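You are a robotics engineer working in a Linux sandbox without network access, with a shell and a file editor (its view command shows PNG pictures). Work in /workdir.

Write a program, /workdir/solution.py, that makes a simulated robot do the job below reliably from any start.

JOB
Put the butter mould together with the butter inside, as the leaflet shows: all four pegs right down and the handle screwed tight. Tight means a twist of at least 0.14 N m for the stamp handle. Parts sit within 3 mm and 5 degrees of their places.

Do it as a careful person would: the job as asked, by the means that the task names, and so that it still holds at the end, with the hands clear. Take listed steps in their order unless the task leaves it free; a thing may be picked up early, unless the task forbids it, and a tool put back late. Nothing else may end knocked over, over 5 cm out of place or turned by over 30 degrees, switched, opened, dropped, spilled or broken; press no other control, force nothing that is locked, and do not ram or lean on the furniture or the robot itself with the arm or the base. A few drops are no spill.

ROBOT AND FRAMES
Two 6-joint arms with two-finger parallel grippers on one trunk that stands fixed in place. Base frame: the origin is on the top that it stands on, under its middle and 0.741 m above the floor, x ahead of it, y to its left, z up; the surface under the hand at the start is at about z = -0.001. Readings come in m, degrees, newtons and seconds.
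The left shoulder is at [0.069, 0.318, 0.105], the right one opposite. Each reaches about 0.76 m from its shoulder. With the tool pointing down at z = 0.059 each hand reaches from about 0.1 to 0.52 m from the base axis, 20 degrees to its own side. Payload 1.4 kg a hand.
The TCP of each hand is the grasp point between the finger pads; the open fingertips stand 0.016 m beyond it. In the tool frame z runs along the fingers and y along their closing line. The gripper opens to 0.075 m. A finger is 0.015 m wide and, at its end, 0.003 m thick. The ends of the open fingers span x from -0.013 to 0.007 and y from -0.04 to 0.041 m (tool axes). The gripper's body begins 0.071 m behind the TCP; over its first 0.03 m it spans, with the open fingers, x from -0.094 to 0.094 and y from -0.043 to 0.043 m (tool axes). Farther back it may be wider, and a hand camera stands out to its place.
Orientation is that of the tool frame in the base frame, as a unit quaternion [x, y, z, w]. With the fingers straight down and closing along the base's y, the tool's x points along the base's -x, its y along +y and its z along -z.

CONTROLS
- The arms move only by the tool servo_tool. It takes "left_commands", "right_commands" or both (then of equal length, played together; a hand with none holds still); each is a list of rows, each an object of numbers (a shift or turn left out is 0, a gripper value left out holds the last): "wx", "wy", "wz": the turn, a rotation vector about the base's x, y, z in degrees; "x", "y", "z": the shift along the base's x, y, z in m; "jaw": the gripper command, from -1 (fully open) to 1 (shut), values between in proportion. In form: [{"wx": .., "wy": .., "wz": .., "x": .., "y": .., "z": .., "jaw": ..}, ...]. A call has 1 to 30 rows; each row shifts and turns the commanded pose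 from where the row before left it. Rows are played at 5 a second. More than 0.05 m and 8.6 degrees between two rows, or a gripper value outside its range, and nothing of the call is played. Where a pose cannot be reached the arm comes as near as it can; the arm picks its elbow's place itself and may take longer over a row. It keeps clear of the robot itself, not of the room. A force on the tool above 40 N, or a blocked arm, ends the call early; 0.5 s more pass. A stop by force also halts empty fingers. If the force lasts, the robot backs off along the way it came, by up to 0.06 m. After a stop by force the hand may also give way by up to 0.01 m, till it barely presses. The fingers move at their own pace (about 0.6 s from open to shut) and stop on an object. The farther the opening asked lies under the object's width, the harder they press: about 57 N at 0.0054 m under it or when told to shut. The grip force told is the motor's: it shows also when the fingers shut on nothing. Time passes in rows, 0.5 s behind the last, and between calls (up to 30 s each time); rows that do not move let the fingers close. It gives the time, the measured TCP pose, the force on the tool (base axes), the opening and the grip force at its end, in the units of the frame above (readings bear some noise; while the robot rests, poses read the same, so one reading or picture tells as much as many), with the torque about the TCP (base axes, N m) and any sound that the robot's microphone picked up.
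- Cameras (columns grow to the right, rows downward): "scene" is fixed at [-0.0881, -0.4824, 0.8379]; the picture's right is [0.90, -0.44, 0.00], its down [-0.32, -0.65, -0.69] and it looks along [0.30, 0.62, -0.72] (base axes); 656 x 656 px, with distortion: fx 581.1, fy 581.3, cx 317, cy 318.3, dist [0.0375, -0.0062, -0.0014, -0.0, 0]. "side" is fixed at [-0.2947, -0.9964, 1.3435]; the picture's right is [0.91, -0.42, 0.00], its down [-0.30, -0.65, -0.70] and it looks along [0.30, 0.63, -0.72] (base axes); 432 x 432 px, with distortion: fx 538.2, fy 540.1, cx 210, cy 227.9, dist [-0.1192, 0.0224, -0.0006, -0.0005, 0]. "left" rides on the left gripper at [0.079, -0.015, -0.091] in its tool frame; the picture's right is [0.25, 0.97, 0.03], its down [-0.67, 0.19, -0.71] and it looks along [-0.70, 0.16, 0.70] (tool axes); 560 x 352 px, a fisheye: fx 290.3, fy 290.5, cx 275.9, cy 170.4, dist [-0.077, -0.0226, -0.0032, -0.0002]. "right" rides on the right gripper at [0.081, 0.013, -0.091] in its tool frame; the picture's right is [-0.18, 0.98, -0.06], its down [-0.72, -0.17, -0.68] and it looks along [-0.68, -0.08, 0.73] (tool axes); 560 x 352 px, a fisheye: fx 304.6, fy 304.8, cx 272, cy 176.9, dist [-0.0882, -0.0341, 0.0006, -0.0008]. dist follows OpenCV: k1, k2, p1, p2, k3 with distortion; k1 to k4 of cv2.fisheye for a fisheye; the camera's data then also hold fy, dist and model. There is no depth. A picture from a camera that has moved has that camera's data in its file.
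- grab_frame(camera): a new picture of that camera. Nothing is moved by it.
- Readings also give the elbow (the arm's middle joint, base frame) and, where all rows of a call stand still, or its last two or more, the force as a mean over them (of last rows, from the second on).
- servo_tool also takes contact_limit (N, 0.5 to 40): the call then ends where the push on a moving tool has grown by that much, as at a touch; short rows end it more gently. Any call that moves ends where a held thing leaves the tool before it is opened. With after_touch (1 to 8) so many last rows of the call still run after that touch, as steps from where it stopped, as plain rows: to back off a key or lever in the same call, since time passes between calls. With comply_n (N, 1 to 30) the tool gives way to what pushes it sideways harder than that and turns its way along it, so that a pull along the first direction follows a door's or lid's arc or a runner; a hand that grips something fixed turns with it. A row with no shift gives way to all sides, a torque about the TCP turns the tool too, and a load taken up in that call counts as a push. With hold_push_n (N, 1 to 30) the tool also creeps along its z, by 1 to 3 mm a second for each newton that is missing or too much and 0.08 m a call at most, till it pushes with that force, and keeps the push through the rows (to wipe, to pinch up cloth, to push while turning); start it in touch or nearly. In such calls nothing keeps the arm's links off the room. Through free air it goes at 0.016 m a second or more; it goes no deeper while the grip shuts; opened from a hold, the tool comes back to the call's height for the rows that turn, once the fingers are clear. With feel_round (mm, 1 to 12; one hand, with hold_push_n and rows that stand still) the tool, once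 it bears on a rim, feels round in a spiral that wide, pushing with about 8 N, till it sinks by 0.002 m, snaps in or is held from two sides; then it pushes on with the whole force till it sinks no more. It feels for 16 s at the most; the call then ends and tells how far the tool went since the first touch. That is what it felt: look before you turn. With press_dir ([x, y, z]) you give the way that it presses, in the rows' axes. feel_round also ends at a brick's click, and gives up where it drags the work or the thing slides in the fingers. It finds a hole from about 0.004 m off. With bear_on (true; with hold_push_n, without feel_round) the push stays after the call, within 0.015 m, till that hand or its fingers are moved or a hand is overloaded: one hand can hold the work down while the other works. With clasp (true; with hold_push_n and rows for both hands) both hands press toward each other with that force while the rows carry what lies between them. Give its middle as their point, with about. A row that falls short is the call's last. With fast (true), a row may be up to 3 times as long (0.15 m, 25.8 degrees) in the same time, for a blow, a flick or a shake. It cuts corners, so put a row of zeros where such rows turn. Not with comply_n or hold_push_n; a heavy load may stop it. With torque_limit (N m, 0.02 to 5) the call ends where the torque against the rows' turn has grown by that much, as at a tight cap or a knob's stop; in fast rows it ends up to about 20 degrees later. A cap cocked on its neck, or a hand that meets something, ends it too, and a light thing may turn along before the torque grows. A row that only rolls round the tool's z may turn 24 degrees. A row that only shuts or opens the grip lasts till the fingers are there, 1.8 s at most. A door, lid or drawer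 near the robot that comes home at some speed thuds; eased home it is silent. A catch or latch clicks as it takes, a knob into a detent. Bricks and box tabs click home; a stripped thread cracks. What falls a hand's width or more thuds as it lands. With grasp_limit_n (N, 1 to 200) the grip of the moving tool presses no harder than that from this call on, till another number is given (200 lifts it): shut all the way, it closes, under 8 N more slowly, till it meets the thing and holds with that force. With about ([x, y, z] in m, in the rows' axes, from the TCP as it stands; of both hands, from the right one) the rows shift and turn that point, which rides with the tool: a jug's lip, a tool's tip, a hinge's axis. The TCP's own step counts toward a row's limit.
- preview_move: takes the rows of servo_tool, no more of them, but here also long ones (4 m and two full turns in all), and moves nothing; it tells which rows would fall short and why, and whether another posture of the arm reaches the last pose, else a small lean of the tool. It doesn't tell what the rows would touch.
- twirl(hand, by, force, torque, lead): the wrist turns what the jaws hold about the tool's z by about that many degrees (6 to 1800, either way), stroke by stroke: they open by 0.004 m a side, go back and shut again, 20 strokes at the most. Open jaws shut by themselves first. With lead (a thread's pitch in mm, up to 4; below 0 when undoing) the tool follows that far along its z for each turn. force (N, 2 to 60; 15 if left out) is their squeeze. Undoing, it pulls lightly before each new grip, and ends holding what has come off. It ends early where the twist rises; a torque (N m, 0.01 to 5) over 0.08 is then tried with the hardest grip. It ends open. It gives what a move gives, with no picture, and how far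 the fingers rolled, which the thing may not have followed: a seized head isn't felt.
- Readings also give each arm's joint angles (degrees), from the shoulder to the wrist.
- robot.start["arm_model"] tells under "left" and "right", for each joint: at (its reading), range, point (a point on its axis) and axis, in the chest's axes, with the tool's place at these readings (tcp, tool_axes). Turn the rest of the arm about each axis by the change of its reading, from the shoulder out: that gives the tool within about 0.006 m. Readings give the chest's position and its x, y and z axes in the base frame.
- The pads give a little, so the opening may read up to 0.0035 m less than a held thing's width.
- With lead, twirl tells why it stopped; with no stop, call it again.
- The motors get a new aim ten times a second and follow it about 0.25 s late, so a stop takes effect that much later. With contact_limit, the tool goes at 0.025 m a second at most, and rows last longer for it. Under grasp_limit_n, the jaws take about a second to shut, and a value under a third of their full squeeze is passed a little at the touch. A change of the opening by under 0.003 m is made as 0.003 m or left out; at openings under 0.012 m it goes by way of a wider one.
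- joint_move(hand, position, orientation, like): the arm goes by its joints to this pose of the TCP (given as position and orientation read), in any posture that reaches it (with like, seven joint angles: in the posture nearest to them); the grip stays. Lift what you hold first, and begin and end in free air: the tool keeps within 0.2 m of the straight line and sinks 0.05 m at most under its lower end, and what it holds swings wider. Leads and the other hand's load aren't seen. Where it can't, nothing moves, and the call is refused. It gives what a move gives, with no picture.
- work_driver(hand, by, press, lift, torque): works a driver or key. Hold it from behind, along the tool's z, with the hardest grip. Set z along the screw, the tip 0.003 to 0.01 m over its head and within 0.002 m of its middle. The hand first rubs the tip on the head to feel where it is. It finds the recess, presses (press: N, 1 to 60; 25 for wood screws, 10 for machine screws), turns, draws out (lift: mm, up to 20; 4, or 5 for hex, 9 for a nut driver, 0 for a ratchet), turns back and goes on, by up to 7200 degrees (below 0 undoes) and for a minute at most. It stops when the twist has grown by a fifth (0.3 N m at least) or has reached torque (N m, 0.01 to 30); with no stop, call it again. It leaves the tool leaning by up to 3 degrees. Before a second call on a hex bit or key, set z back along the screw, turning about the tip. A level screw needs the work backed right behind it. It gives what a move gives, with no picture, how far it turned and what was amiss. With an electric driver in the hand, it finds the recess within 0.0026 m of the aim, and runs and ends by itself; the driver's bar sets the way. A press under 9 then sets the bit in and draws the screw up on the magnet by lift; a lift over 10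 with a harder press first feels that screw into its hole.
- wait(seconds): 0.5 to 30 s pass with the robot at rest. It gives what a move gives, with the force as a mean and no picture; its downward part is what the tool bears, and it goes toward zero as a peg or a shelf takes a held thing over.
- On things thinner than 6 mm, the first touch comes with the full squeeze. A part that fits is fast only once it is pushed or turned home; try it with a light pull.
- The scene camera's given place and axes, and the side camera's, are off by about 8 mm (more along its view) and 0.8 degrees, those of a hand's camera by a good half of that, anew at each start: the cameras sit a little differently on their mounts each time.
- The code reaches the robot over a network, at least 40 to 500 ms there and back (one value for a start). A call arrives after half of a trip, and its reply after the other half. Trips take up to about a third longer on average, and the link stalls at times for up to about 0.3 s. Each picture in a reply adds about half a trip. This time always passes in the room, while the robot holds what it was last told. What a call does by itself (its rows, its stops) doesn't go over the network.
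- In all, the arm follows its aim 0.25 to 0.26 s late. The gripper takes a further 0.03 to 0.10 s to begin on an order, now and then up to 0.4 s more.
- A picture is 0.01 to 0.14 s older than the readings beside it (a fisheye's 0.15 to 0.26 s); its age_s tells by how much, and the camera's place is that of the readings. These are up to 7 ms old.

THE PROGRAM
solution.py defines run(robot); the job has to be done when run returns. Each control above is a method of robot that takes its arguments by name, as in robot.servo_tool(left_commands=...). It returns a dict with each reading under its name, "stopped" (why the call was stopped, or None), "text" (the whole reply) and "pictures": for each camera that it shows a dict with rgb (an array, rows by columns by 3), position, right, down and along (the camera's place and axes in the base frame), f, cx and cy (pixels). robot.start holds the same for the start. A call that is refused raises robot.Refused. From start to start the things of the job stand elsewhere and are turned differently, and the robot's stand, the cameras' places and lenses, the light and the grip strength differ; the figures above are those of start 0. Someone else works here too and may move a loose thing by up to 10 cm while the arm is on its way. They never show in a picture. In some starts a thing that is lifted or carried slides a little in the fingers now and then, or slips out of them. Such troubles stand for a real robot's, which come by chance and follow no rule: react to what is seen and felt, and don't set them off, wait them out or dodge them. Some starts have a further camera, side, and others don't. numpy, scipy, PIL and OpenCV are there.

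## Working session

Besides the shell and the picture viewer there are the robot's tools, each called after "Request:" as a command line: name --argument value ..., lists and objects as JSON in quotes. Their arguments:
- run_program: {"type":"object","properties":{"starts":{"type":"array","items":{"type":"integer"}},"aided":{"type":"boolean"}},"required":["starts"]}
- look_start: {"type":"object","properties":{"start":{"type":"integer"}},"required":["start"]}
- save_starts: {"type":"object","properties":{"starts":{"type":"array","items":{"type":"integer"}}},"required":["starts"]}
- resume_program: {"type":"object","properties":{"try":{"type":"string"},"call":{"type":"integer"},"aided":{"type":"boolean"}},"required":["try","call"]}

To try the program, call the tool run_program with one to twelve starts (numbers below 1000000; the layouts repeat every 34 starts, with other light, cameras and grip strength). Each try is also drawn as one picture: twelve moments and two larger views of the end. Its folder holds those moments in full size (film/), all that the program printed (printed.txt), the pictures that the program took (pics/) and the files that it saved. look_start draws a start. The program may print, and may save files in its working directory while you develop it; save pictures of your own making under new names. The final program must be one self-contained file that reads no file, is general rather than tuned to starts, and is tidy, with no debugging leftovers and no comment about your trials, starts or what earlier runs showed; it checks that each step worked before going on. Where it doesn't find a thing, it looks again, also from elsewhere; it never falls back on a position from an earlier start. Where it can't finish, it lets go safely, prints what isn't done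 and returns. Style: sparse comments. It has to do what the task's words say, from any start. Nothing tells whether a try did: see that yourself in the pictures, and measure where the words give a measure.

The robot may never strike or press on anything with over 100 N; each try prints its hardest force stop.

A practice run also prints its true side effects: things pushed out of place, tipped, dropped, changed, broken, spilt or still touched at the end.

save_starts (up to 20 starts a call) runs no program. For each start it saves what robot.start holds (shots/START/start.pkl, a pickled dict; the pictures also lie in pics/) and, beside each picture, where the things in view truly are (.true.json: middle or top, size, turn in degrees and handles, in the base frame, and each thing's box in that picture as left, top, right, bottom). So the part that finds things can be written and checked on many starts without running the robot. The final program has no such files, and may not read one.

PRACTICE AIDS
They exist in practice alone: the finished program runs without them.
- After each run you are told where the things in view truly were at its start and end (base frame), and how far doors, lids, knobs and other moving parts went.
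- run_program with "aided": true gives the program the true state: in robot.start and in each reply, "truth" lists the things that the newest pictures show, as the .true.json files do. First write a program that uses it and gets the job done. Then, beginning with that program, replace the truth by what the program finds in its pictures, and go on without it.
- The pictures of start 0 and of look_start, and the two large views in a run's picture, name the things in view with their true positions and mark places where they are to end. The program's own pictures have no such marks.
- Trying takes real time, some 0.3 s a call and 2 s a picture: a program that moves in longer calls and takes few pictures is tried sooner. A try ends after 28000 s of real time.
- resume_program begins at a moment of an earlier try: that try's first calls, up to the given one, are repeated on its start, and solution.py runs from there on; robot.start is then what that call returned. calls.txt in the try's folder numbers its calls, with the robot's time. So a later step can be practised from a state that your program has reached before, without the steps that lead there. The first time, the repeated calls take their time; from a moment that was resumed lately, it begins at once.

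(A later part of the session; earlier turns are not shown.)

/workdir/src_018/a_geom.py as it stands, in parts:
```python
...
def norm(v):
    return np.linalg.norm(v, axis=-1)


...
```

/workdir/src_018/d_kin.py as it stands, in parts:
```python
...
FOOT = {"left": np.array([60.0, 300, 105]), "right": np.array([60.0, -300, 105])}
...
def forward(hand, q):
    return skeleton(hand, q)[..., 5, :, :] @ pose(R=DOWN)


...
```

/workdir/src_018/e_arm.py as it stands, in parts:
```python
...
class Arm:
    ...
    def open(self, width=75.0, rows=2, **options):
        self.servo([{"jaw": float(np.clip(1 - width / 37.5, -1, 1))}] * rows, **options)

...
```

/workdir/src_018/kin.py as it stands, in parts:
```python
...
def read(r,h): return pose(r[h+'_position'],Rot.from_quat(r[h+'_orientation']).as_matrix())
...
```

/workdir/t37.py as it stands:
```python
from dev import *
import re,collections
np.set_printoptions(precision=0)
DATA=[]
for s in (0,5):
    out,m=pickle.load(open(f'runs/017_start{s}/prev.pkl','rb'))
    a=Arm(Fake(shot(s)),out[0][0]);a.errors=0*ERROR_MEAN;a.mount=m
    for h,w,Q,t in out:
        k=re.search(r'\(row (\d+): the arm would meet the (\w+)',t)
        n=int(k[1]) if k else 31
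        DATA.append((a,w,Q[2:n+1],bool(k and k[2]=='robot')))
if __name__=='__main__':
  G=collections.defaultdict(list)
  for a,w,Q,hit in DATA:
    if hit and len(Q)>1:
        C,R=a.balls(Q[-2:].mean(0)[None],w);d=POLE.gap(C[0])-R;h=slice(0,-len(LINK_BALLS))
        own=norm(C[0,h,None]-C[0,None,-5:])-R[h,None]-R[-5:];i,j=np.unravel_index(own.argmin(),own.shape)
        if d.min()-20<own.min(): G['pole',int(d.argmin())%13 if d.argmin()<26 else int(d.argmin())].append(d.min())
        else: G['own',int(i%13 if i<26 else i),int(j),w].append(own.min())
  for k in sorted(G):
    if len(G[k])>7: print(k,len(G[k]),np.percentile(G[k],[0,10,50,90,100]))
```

```bash
cd /workdir && python3 - <<'E'
import re,glob,numpy as np
np.set_printoptions(precision=1,suppress=True)
N={}
for d in sorted(glob.glob('runs/01[4-8]_*')):
    try: txt=open(d+'/dev.txt').read()
    except: continue
    if d.endswith('018_start1'): continue
    for blk in re.split(r'(?=\] PLAN )',txt)[1:]:
        m=re.match(r'\] PLAN peg \w+ tilt (\S+)',blk)
        p=re.findall(r'pecked \[(.*?)\]',blk)
        if m and p: N.setdefault(abs(0)+int(float(m[1])),[]).append(len(p))
for k in sorted(N): print(k,len(N[k]),'%.2f'%np.mean(np.array(N[k])==1),[n for n in N[k] if n>1])
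from t37 import *
D=[(norm(forward(a.hand,Q[:-1] if hit else Q)[:,:3,3]-FOOT[a.hand]).min()) for a,w,Q,hit in DATA if len(Q)>1]
print(np.sort(D)[:30])
E
```

```text
-30 5 1.00 []
-20 3 0.33 [2, 27]
-10 11 0.91 [3]
0 51 0.88 [2, 3, 2, 2, 5, 2]
10 47 0.87 [2, 2, 2, 2, 2, 2]
20 11 0.55 [2, 2, 4, 10, 2]
30 2 1.00 []
[ 73.  74.  77.  78.  78.  78.  82.  84.  86.  87.  94.  94.  94.  96.  97.  97.  97.  97.  98.  98.  99.  99.  99. 100. 100. 100. 100. 101. 102. 102.]
```

```bash
cd /workdir && wc src/*.py && cat src/e_arm.py
```

```text
   207    972   7634 src/a_geom.py
    58    489   3325 src/b_shapes.py
    99    728   5238 src/c_fit.py
    63    423   2642 src/d_kin.py
   313   2027  15796 src/e_arm.py
   227   1265  10746 src/g_scene.py
   104    771   6250 src/h_search.py
   256   1601  13463 src/i_survey.py
   206   1702  12297 src/k_plan.py
    47    138   2838 src/kin.py
   468   2484  22628 src/m_job.py
   158    796   6928 src/z_dev.py
  2206  13396 109785 total


# ---------------------------------------------------------------- one arm

LAG = np.array([0.4, 0.95, 0.9, 0.75, 0.75, 0.65])  # a moving joint trails its command by this much
BREAKAWAY = np.array([0.5, 1.0, 1.0, 0.85, 0.8, 0.6])
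PLAY = np.array([0.17, 0.06, 0.02, 0.02, 0.05, 0.04])
MOST_LEAD = np.array([1, 1, 1, 5, 5, 2])
STIFFNESS = np.array([80, 80, 80, 10, 10, 10]) * RAD
TUCKED = np.array([0, -14, -14, -8, 0, 0.0])
REST = np.array([0, 25.4, -16.3, -8.4, 0, 0])  # the posture in which the position reads true

# An arm's errors by row: joint zeros, sag per N m, sine and cosine terms, foot, tool, reading at rest.
ERROR_MEAN = np.array([[0, 0, 0, 0, 0, 0], [0, 0.03, 0.02, 0.23, 0.05, 0], [0, 0, 0, 0, 0, 0], [0, 0, 0, 0, 0, 0],
                       [0, 0, 5, 0, -0.5, 0], [0, 0, 0, 0, 0, 0], [0, 0, -5, 0, 0, 0]])
ERROR_SPREAD = np.array([[1, 1.5, 1.5, 4, 4, 4], [0, 0.05, 0.05, 0.15, 0.15, 0], [0.7] * 6, [0.7] * 6,
                         [2, 2, 6, 0.5, 0.6, 0], [0.6, 0.6, 0.6, 0.2, 0.2, 0.2], [2, 2, 6, 0, 0, 0]])

# Balls (x, y, z, radius) that cover a finger, the rest of the hand, and the links by their number.
FINGER_BALLS = np.array([(2.5, 1, 12, 3), (-5.5, 1.5, 10, 3), (1, 2.5, 2, 4.5), (-12, 3, 2, 4), (0, 4, -11, 5.5),
                         (-21, 4, -7, 4.5), (-30, 6, -17, 6), (-3, 8, -30, 9), (-41, 9, -31, 9), (-55, 13, -48, 12),
                         (-85, 13, -60, 12), (-6, 13, -56, 12), (-30, 13, -52, 12)])
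HAND_BALLS = np.array([(x, y, -84, 25) for x in (-18, -70) for y in (-40, 0, 40)]
                      + [(-44, 0, -115, 36), (-44, 0, -160, 38), (10, 0, -118, 14), (45, 0, -110, 16)])
LINK_BALLS = [(3, (68, 0, 0), 46), (3, (0, 0, 74), 48), (2, (-70, 0, 0), 42), (2, (-140, 0, 0), 42),
              (2, (-200, 0, -10), 50), (1, (0, 0, 0), 52), (1, (0, 0, -70), 42), (1, (0, 0, -130), 36),
              (1, (0, 0, -190), 40), (0, (0, 0, 0), 48), (0, (-20, 0, -60), 48)]


class Trouble(Exception):
    pass


class Lost(Trouble):
    def __init__(self, thing):
        super().__init__(f"the {thing.kind} is not where it was")
        self.thing = thing


def true_pose(hand, errors, q):
    zero, sag, sine, cosine, foot, tool, _ = errors
    q = q + zero + sag * weight_torques(hand, q) + sine * np.sin(q * RAD) + cosine * (np.cos(q * RAD) - 1)
    return pose(FOOT[hand]) @ twist(foot) @ pose(-FOOT[hand]) @ forward(hand, q) @ twist(tool)


def reading_shift(hand, errors):
    return (true_pose(hand, errors, REST) - forward(hand, REST))[:3, 3] + errors[6, :3]


class Arm:
    """Poses are in the base frame, shifted so that the table's top is at z = 0."""

    def __init__(self, robot, hand):
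        self.robot, self.hand = robot, hand
        self.outward = 1 if hand == "left" else -1
        self.parking = TUCKED + (65 * self.outward, 0, 0, 0, 0, 0)
        self.errors = ERROR_MEAN
        self.slack = pose()  # what the latest picture adds to the model
        self.way = np.zeros(6)  # where each joint stands in its play
        self.doubt = np.full(6, 0.1)  # variance of the command as it is known here
        self.shy = 5.0  # how far it keeps from the robot's body
        self.load = self.grip_width = 0.0
        self.held = self.grasp = self.mount = None
        self.note(robot.start)
        self.command = self.read

    def note(self, reply):
        self.reply = reply
        position, orientation, width = [reply[f"{self.hand}_{name}"] for name in ("position", "orientation", "width")]
        self.read = pose(np.multiply(position, 1000), Rotation.from_quat(orientation).as_matrix())
        self.width, self.torque = width * 1000, reply[f"{self.hand}_torque"][2]
        self.shift = reading_shift(self.hand, self.errors)
        self.motors = self.angles(self.read)

    def angles(self, read):
        return inverse(self.hand, pose(-self.shift) @ read)

    @property
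    def q(self):
        return self.motors - PLAY * self.way

    def place(self, q):
        return self.slack @ true_pose(self.hand, self.errors, q)

    def world(self):
        return self.place(self.q)

    def solve(self, T):
        zero = self.errors[0]
        q = inverse(self.hand, T) - zero
        for _ in range(3):
            q = inverse(self.hand, T @ np.linalg.inv(self.place(q)) @ forward(self.hand, q + zero)) - zero
        return q

    def reading(self, q):
        return pose(self.shift) @ forward(self.hand, q)

    def spare(self, q):
        """How far the joints are from their ends. The controller checks them for the pose as read, too."""
        both = np.array([q, inverse(self.hand, self.reading(q))])
        return np.minimum(both - LOW, HIGH - both).min(0)

    def bounded(self, q):
        ends = LOW - (1, 1, 4, 1, 1, 1), HIGH + 1
        return self.angles(forward(self.hand, inverse(self.hand, self.reading(np.clip(q, *ends))).clip(*ends)))

    def reach(self, T):
        """Like solve, but leans the tool outward or draws it inward where the wrist or the elbow is at its end."""
        T = T.copy()
        for _ in range(12):
            q = self.solve(T)
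            elbow, wrist = (0.5 - self.spare(q)[..., 2:4]).clip(0, 20).T
            if max(elbow.max(), wrist.max()) < 0.3:
                break
            swing = spin(Z, q[..., 0])
            T[..., :3, :3] = swing @ spin(Y, -0.6 * wrist) @ spin(Z, -q[..., 0]) @ T[..., :3, :3]
            T[..., :3, 3] += swing[..., 0] * (elbow * np.sign(q[..., 2]))[..., None]
        return q

    def jacobian(self, tip):
        """Motion of a point of the tool for one degree of each joint."""
        places, axes, _ = joint_lines(self.hand, self.q + self.errors[0])
        return np.vstack([np.cross(axes, apply(self.world(), tip) - places).T * RAD, axes.T])

    def strain(self, force):
        """How far the command has to lead the joints for the tool to exert a force."""
        return force @ self.jacobian(PAD)[:3] / RAD / 1000 / STIFFNESS

    def balls(self, q, width):
        fingers = [(FINGER_BALLS + (0, width / 2, 0, 0)) * (1, side, 1, 1) for side in SIGNS]
        local = np.vstack(fingers + [HAND_BALLS, np.r_[apply(self.mount, -8 * Z), 20]])
        tool = self.place(q)
        links = skeleton(self.hand, q + self.errors[0])
        centres = [local[:, :3] @ tool[:, :3, :3].swapaxes(1, 2) + tool[:, None, :3, 3]]
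        centres += [(links[:, i, :3] @ np.r_[at, 1])[:, None] for i, at, _ in LINK_BALLS]
        return np.concatenate(centres, 1), np.r_[local[:, 3], [r for *_, r in LINK_BALLS]]

    def own_room(self, centres, radii):
        """How far the arm's balls are from the stand and from its own links."""
        hand = slice(0, -len(LINK_BALLS))
        links = norm(centres[:, hand, None] - centres[:, None, -5:]) - radii[hand, None] - radii[-5:]
        return np.minimum(links.min((1, 2)), (STAND.distance(centres[:, :-2]) - radii[:-2]).min(1)) - self.shy

    def cargo(self):
        return apply(self.held.T, self.held.shape.outposts) if self.held else None

    def calibrate(self, sightings, board, spread):
        """Fits the errors to tool poses seen from the board. Returns the board's pose and the worst misfit."""
        reads, ways, seen, weights = [np.array(a) for a in zip(*sightings)]

        def unpack(x):
            return ERROR_MEAN + ERROR_SPREAD * x[3:].reshape(-1, 6), board @ flat(*x[:2] * spread, 0, x[2] * spread / 5)

        def misfit(x):
            errors, placed = unpack(x)
            q = inverse(self.hand, pose(-reading_shift(self.hand, errors)) @ reads) - PLAY * ways
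            D = np.linalg.inv(placed @ seen) @ true_pose(self.hand, errors, q)
            return np.r_[np.einsum("nij,nj->ni", weights, np.c_[D[:, :3, 3], rotvec(D[:, :3, :3])]).ravel(), x]

        result = least_squares(misfit, np.zeros(3 + ERROR_MEAN.size), method="lm", ftol=1e-3)
        self.errors, board = unpack(result.x)
        self.slack = pose()
        self.note(self.reply)
        return board, norm(result.fun[:6 * len(reads)].reshape(-1, 6)).max()

    def servo(self, rows, **options):
        before = self.motors
        self.note(self.robot.servo_tool(**{f"{self.hand}_commands": rows}, **options))
        self.way = (self.way + (self.motors - before) / 0.17).clip(-1, 1)
        done = not self.reply["stopped"] and "short" not in self.reply["text"]
        if "robot's body" in self.reply["text"]:
            self.shy += np.clip(self.own_room(*self.balls(self.q[None], self.width))[0] + 4, 0, 20)
        if not done:
            self.command, self.doubt = self.read, np.full(6, 0.1 if self.reply["stopped"] else 4.0)
            if not self.reply["stopped"]:
                self.reset()
        if self.held and self.width < self.grip_width / 2:
            raise Lost(self.let_go())
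        return done

    def reset(self):
        """A row that fell short leaves the command unknown. A move by the joints sets it anew."""
        with contextlib.suppress(self.robot.Refused):
            place = {name: self.reply[f"{self.hand}_{name}"] for name in ("position", "orientation")}
            self.note(self.robot.joint_move(hand=self.hand, **place))
            self.doubt = np.full(6, 0.3)

    def play(self, joints, **options):
        """Commands these joint angles, a row each. Tells whether all were played."""
        rows, poses = [], [self.command]
        for T in self.reading(self.bounded(joints)):
            step = np.r_[T[:3, 3] - poses[-1][:3, 3], rotvec(T[:3, :3] @ poses[-1][:3, :3].T)]
            count = int(max(norm(step[:3]) / 48, norm(step[3:]) / 8.4)) + 1
            step /= count
            for rest in range(count - 1, -1, -1):
                rows.append(dict(zip(("x", "y", "z", "wx", "wy", "wz"), np.r_[step[:3] / 1000, step[3:]].tolist())))
                poses.append(pose(T[:3, 3] - rest * step[:3], rot(-rest * step[3:]) @ T[:3, :3]))
        for first in range(0, len(rows), 30):
            self.command = poses[min(first + 30, len(rows))]
            if not self.servo(rows[first:first + 30], **options):
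                return False
        return True

    def follow(self, path, pace=30.0, free=True, urge=0.0, **options):
        """Moves through joint angles at pace mm a row, leading each joint by its friction."""
        corners = np.vstack([self.q, path])
        tools = forward(self.hand, corners)
        steps = []
        for a, b, A, B in zip(corners, corners[1:], tools, tools[1:]):
            d = offset(A, B)
            count = int(max(norm(d[:3]), 4.2 * norm(d[3:]), 4.2 * abs(b - a).max()) / pace) + 1
            steps += list(np.linspace(a, b, count + 1)[1:])
        anchor, lead, run, joints = corners[0], np.zeros(6), np.zeros(6), []
        for q in self.bounded(steps):
            moved = (q - anchor) * (abs(q - anchor) > 0.12)
            run = np.where(moved * run < 0, 0, run) + moved
            anchor, lead = anchor + moved, np.sign(run) * (LAG + PLAY)
            joints += [q + lead] if joints else [corners[0] + lead, q + lead]
        carry = self.strain(Z * self.load)
        if not self.play(np.array(joints + joints[-1:]) + carry + urge, **options):
            return False
        self.way = np.where(abs(run) > 0.8, np.sign(run), self.way)
        if free and self.q[2] > -40:
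            most = 0.4 + 2 * np.sqrt(self.doubt)
            surplus = (self.angles(self.command) - self.motors - np.sign(run) * LAG - carry).clip(-most, most)
            gain = self.doubt / (self.doubt + 0.06) * (abs(run) > 1.1 + most)
            self.command = self.reading(self.angles(self.command) - gain * surplus)
            self.doubt = self.doubt * (1 - gain) + 0.001
            self.surplus = surplus * (gain > 0)  #DEV
        return True

    def line(self, goal, pace=6.0, free=True):
        start = self.world()
        d = offset(start, goal)
        shares = np.linspace(0, 1, int(max(norm(d[:3]), 3 * norm(d[3:])) / pace * 1.1) + 2)[1:]
        return self.follow(self.reach(np.array([start @ twist(d * s) for s in shares])), 1.5 * pace, free)

    def push(self, goal, pace, patience):
        """Works toward a pose in touch with things. Joints that fall behind are led farther."""
        start, urge = self.world(), np.zeros(6)
        d, way = offset(start, goal), unit((goal - start)[:3, 3])
        for share in np.linspace(0, 1, int(norm(d[:3]) / pace) + 2)[1:]:
            aim = start @ twist(d * share)
            q = self.solve(aim)
            for _ in range(patience):
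                if not self.follow([q], 3, False, urge):
                    return False
                urge = (urge + 0.8 * (q - self.q) * (abs(q - self.q) > 0.3)).clip(-MOST_LEAD, MOST_LEAD)
                log("  push", self.miss(aim, PAD), urge, self.reply[self.hand + "_force"])  #DEV
                if (aim - self.world())[:3, 3] @ way < 2.2:
                    break
            else:
                return False
        return True

    def dip(self, tip, depth):
        """The turn of the shoulder that lowers a point of the tool. One joint alone moves it smoothly."""
        return np.eye(6)[1] * depth / -self.jacobian(tip)[2, 1]

    def step(self, change, urge=0.0):
        """Turns some joints by a little. The others are left unstrained, so that their friction holds them."""
        way = np.sign(change)
        aim = np.where(way != 0, self.q + change + way * (BREAKAWAY + PLAY), self.motors)
        aim = aim + self.strain(Z * self.load) + urge
        return self.play(np.array([(self.angles(self.command) + aim) / 2, aim, aim, aim]))

    def miss(self, goal, tip):
        T = self.world()
        return np.r_[apply(goal, tip) - apply(T, tip), rotvec(goal[:3, :3] @ T[:3, :3].T)]

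    def settle(self, goal, tolerance, tip=(0, 0, 0), axes=np.eye(3), tries=8):
        """Brings a point of the tool within a tolerance along and about some axes, moving as few joints as will do."""
        scale = np.kron(np.eye(2), axes.T) / np.asarray(tolerance, float)[:, None]
        urge = np.zeros(6)
        for _ in range(tries):
            miss, J = scale @ self.miss(goal, tip), scale @ self.jacobian(tip)
            if abs(miss).max() < 1:
                return True
            options, spare = [], self.spare(self.q).clip(0)
            ends = np.where(self.q < (LOW + HIGH) / 2, (-spare, HIGH - self.q), (LOW - self.q, spare))
            for chosen in list(itertools.product((0, 1), repeat=6))[1:]:
                A = J * chosen
                change = np.linalg.solve(A.T @ A + 0.02 * np.eye(6), A.T @ miss)
                change = change.clip(*ends) * chosen
                options.append((norm(miss - A @ change) ** 2 + 0.15 ** 2 * (A * A).sum(), change))
            before, change = self.q, min(options, key=lambda option: option[0])[1]
            if not self.step(change, urge):
                break
            short = before + change - self.q
            urge = (urge + 0.5 * short * (abs(short) > 0.25)).clip(-0.7, 0.7)
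        return abs(scale @ self.miss(goal, tip)).max() < 1

    def open(self, width=75.0, rows=2, **options):
        self.servo([{"jaw": float(np.clip(1 - width / 37.5, -1, 1))}] * rows, **options)

    def grip(self, force=200, width=0.0):
        self.open(width, 4, grasp_limit_n=force)
        self.grip_width = self.width

    def grip_softly(self, width):
        """The opening bounds the squeeze, since the force limit may be passed at the touch."""
        wide = min(self.width, width + 12)
        for under in (2.7, 3.2, 3.7, 4.4, 5.2):
            self.open(wide)
            self.grip(5, width - under)
            log("soft", self.width, self.reply[f"{self.hand}_grasp_force"])  #DEV
            if self.reply[f"{self.hand}_grasp_force"] > 4:
                return

    def let_go(self):
        part, self.held, self.load = self.held, None, 0.0
        part.rest(None, part.world())
        return part
```

```bash
cd /workdir && cat src/g_scene.py
```

```text
# ---------------------------------------------------------------- the things on the table

def level(shift, yaw, give=0.0):
    """Spread of a thing that stands on a level face."""
    return shift, shift, give, give, give, yaw


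class Thing:
    """T is its pose on what carries it: another thing, an arm, or the table (None)."""

    def __init__(self, kind, T, parent=None, spread=None):
        self.kind, self.shape = kind, SHAPES[kind]
        self.rest(parent, T, spread)

    def rest(self, parent, T, spread=None):
        """From now on the thing is expected within a spread of this pose."""
        self.parent, self.T, self.expected, self.spread = parent, T, T, spread

    def world(self):
        return self.parent.world() @ self.T if self.parent else self.T

    def centre(self):
        return apply(self.world(), self.shape.centre)

    def root(self):
        return self.parent.root() if isinstance(self.parent, Thing) else self


class View:
    """A picture, and how the arms stood when it was taken."""

    def __init__(self, data, arms, arm=None):
        self.picture, self.arm = Picture(data), arm
        if arm:
            self.read, self.way, self.width, self.slack = arm.read, arm.way, arm.width, arm.slack
        else:
            self.slack = pose(Z * ERROR_MEAN[4, 2])
        self.postures = [(a, a.q, a.width) for a in arms]
        self.paints = None

    def mount(self):
        return self.arm.mount if self.arm else pose()

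    def unslacked(self):
        if not self.arm:
            return self.picture.pose
        return true_pose(self.arm.hand, self.arm.errors, self.arm.angles(self.read) - PLAY * self.way)

    def eye(self):
        return self.slack @ self.unslacked() @ self.mount()


def gripper(tool, width, traced=False):
    fingers = [Node(tool, pose(Y * s * width / 2), FINGERS[s], margin=0 if traced else 1.2, traced=traced) for s in SIGNS]
    return [tool, Node(tool, pose(), PALM, traced=False)] + fingers


class Match:
    """Fits the things named in spreads to a view, starting from guesses. The other things only hide them."""

    def __init__(self, view, things, spreads, doubt, reaches, guesses=()):
        self.view, self.spreads = view, spreads
        tool = Node(None, inv(view.mount()))
        self.slack = Node(tool, pose(), spread=doubt)
        self.nodes = {view.arm: tool, None: Node(self.slack, inv(view.slack @ view.unslacked()))}
        pivots = [self.slack]

        def node(thing):
            if thing not in self.nodes:
                if isinstance(thing, Arm):
                    self.nodes[thing] = Node(node(None), thing.world())
                else:
                    T = guesses[thing] if thing in guesses else thing.T
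                    about = pose(PAD if thing.parent is view.arm is not None else apply(T, thing.shape.centre))
                    pivots.append(Node(node(thing.parent), about, spread=spreads.get(thing)))
                    if thing.parent and thing not in guesses:
                        pivots[-1].prior = thing.expected @ inv(T) @ about
                    self.nodes[thing] = Node(pivots[-1], inv(about) @ T, thing.shape, margin=2 * (thing not in spreads),
                                             traced=thing in spreads)
            return self.nodes[thing]

        shapes = [node(t) for t in things] + (gripper(tool, view.width) if view.arm else [])
        fit(view.picture, pivots + shapes, reaches)

    def pose(self, thing):
        return self.nodes[thing].parent.T @ self.nodes[thing].T

    def support(self, *things):
        """The share of the things' outlines that the picture shows."""
        nodes = [self.nodes[t] for t in things]
        return sum(n.support * (n.count + 1) for n in nodes) / (sum(n.count for n in nodes) + 4)

    def support_along(self, thing, way):
        """Like support, but by those edges that would move if the thing slid one way."""
        node = self.nodes[thing]
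        _, normals, found = node.outline
        weights = (normals @ node.parent.seen()[:3, :3] @ way) ** 2
        return weights @ found / (weights.sum() + 1)

    def colour(self, thing):
        """The share of a thing's rim that has its paint."""
        picture = self.view.picture
        points, normals, _ = self.nodes[thing].outline
        if not len(points):
            return 0.0
        u, v = picture.project(unit(points) - 2.5 * normals / picture.f)[0].round().astype(int).T
        shares = paint_shares(self.view)[thing.shape.solids[0].paint]
        return float(shares[v.clip(0, shares.shape[0] - 1), u.clip(0, shares.shape[1] - 1)].mean())

    def tool(self):
        return inv(self.slack.T @ self.nodes[None].T)

    def accept(self):
        for thing in self.spreads:
            thing.T = self.pose(thing)
        self.view.slack = self.tool() @ inv(self.view.unslacked())


class Scene:
    def __init__(self, robot):
        self.robot = robot
        self.arms = [Arm(robot, hand) for hand in HANDS]
        self.things, self.walls = [], np.zeros((0, 3))
        self.random = np.random.default_rng(0)
        for arm in self.arms:
            data = robot.start["pictures"].get(arm.hand) or robot.grab_frame(camera=arm.hand)["pictures"][arm.hand]
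            arm.mount = inv(arm.read) @ Picture(data).pose

    def view(self, camera):
        arm = next((a for a in self.arms if a.hand == camera), None)
        return View(self.robot.grab_frame(camera=camera)["pictures"][camera], self.arms, arm)

    def family(self, root):
        return sorted((t for t in self.things if t.root() is root), key=lambda t: t is not root)

    def other(self, arm):
        return self.arms[arm is self.arms[0]]

    def inland(self, points):
        """How far points are from where a wall may stand."""
        return -(points[..., :2] @ self.walls[:, :2].T + self.walls[:, 2]).max(-1, initial=-130)

    def distance(self, points, ignore=(), table=True):
        """How far points are from the walls, from the table and from the things."""
        result = np.minimum(points[..., 2] + 130 * (not table), self.inland(points))
        for thing in self.things:
            if thing not in ignore:
                shape, local = thing.shape, apply(inv(thing.world()), points)
                near = norm(local - local.clip(shape.points.min(0), shape.points.max(0))) < result
                result[near] = np.minimum(result[near], shape.gap(local[near]))
        return result

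    def clearance(self, arm, q, width, ignore=(), load=None, beside=None):
        """The least room round the arm and round points that it carries. The other arm is as it is, or as beside."""
        (centres, radii), other, ignore = arm.balls(q, width), self.other(arm), [*ignore, arm.held]
        far, far_radii = other.balls((other.q if beside is None else beside)[None], other.width)
        rooms = [(self.distance(centres[:, :-2], ignore) - radii[:-2]).min(1), 2 * arm.own_room(centres, radii),
                 (norm(centres[:, :, None] - far) - radii[:, None] - far_radii).min((1, 2)) - 8]
        if load is not None:
            points = np.array([apply(T, load) for T in arm.place(q)])
            own = norm(points[:, :, None] - centres[:, None, -5:]) - radii[-5:]
            rooms += [self.distance(points, ignore).min(1), STAND.distance(points).min(1) + 10, own.min((1, 2))]
        return np.min(rooms, 0)

    def route(self, arm, goal, margin=25):
        """Joint angles that lead to the goal with room to spare, or None."""
        def raised(q, by):
            return np.clip(q + (0, -by, 0, by, 0, 0), np.minimum(LOW, q), np.maximum(HIGH - 1, q))

        def tucked(q):
            return TUCKED + q * (1, 0, 0, 0, 0, 1)

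        start = arm.q
        lifts = sorted(itertools.product((0, 7, 15, 28), repeat=2), key=sum)
        paths = [[start, raised(start, a), raised(goal, b), goal] for a, b in lifts]
        paths += [[*path[:2], tucked(start), tucked(goal), *path[2:]] for path in paths]
        detours = (start + goal) / 2 + self.random.normal((0, -15, 0, 0, 0, 0), (25, 15, 20, 20, 25, 40), (120, 6))
        paths += [[start, q, goal] for q in detours.clip(LOW + 3, HIGH - 3)]
        best, chosen = -0.6 * margin, None
        for tried, path in enumerate(paths):
            q = np.vstack([np.linspace(a, b, int(abs(b - a).max() / 3) + 2) for a, b in zip(path, path[1:])])
            room = self.clearance(arm, arm.bounded(q), arm.width, load=arm.cargo())
            room = np.minimum(room, 10 * arm.spare(q)[:, 2] + 60)
            gone = np.r_[0, np.cumsum(abs(np.diff(q, axis=0)).max(1))]
            needed = np.minimum(np.minimum(room[0] + 0.5 * gone, room[-1] + 0.5 * (gone[-1] - gone)) - 2, margin)
            spare = (room - needed).min()
            if spare > best and room.min() > min(room[0], room[-1], 8) - 2:
                best, chosen = spare, np.array(path[1:])
            if best >= -margin * (tried > 30):
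                break
        return chosen

    def travel(self, arm, goal, margin=25):
        for extra in (0, 20):
            path = self.route(arm, goal, margin + extra)
            if path is None:
                log("NOWAY", arm.q, goal, self.clearance(arm, np.array([arm.q, goal]), arm.width, load=arm.cargo()))  #DEV
                raise Trouble("there is no free way for the arm")
            done = arm.follow(path, 22 if arm.held or extra else 32)
            arm.slack = pose()
            if done:
                return
        raise Trouble("the arm is stopped on its way")

    def park(self, arm):
        if abs(arm.q - arm.bounded(arm.parking)).max() > 5:
            self.travel(arm, arm.parking)

    def viewpoints(self, arm, target, near, count):
        """Postures from which the hand's camera sees a point past the fingers, the close and steep ones first."""
        def gazes():
            tools = forward(arm.hand, q + arm.errors[0])
            return (tools @ arm.mount)[:, :3, 3], tools[:, :3, :3] @ unit(np.array([-0.5, 0, 1]))

        q = self.random.uniform((0, -50, -62, -75, -60, -112), (0, 60, 65, -5, 60, 112), (30000, 6))
        eyes, gaze = gazes()
        hits = eyes + gaze * (target - eyes)[:, 2:] / gaze[:, 2:]
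        q[:, 0] = (heading(target - FOOT[arm.hand]) - heading((hits - FOOT[arm.hand]).T) + 180) % 360 - 180
        eyes, gaze = gazes()
        rays, far = unit(target - eyes), norm(target - eyes)
        ahead = (rays * gaze).sum(1)
        good = (ahead > 0.96) & (far > near) & (rays[:, 2] < -0.45) & (eyes[:, 2] > 190) & (abs(q[:, 0]) < 130)
        q = q[good][np.argsort((far + 400 * rays[:, 2] - 2500 * ahead)[good])][:4 * count]
        q = q[arm.spare(q).min(1) > 0]
        return q[self.clearance(arm, q, 75, load=arm.cargo()) > 50][:count] if len(q) else q
```

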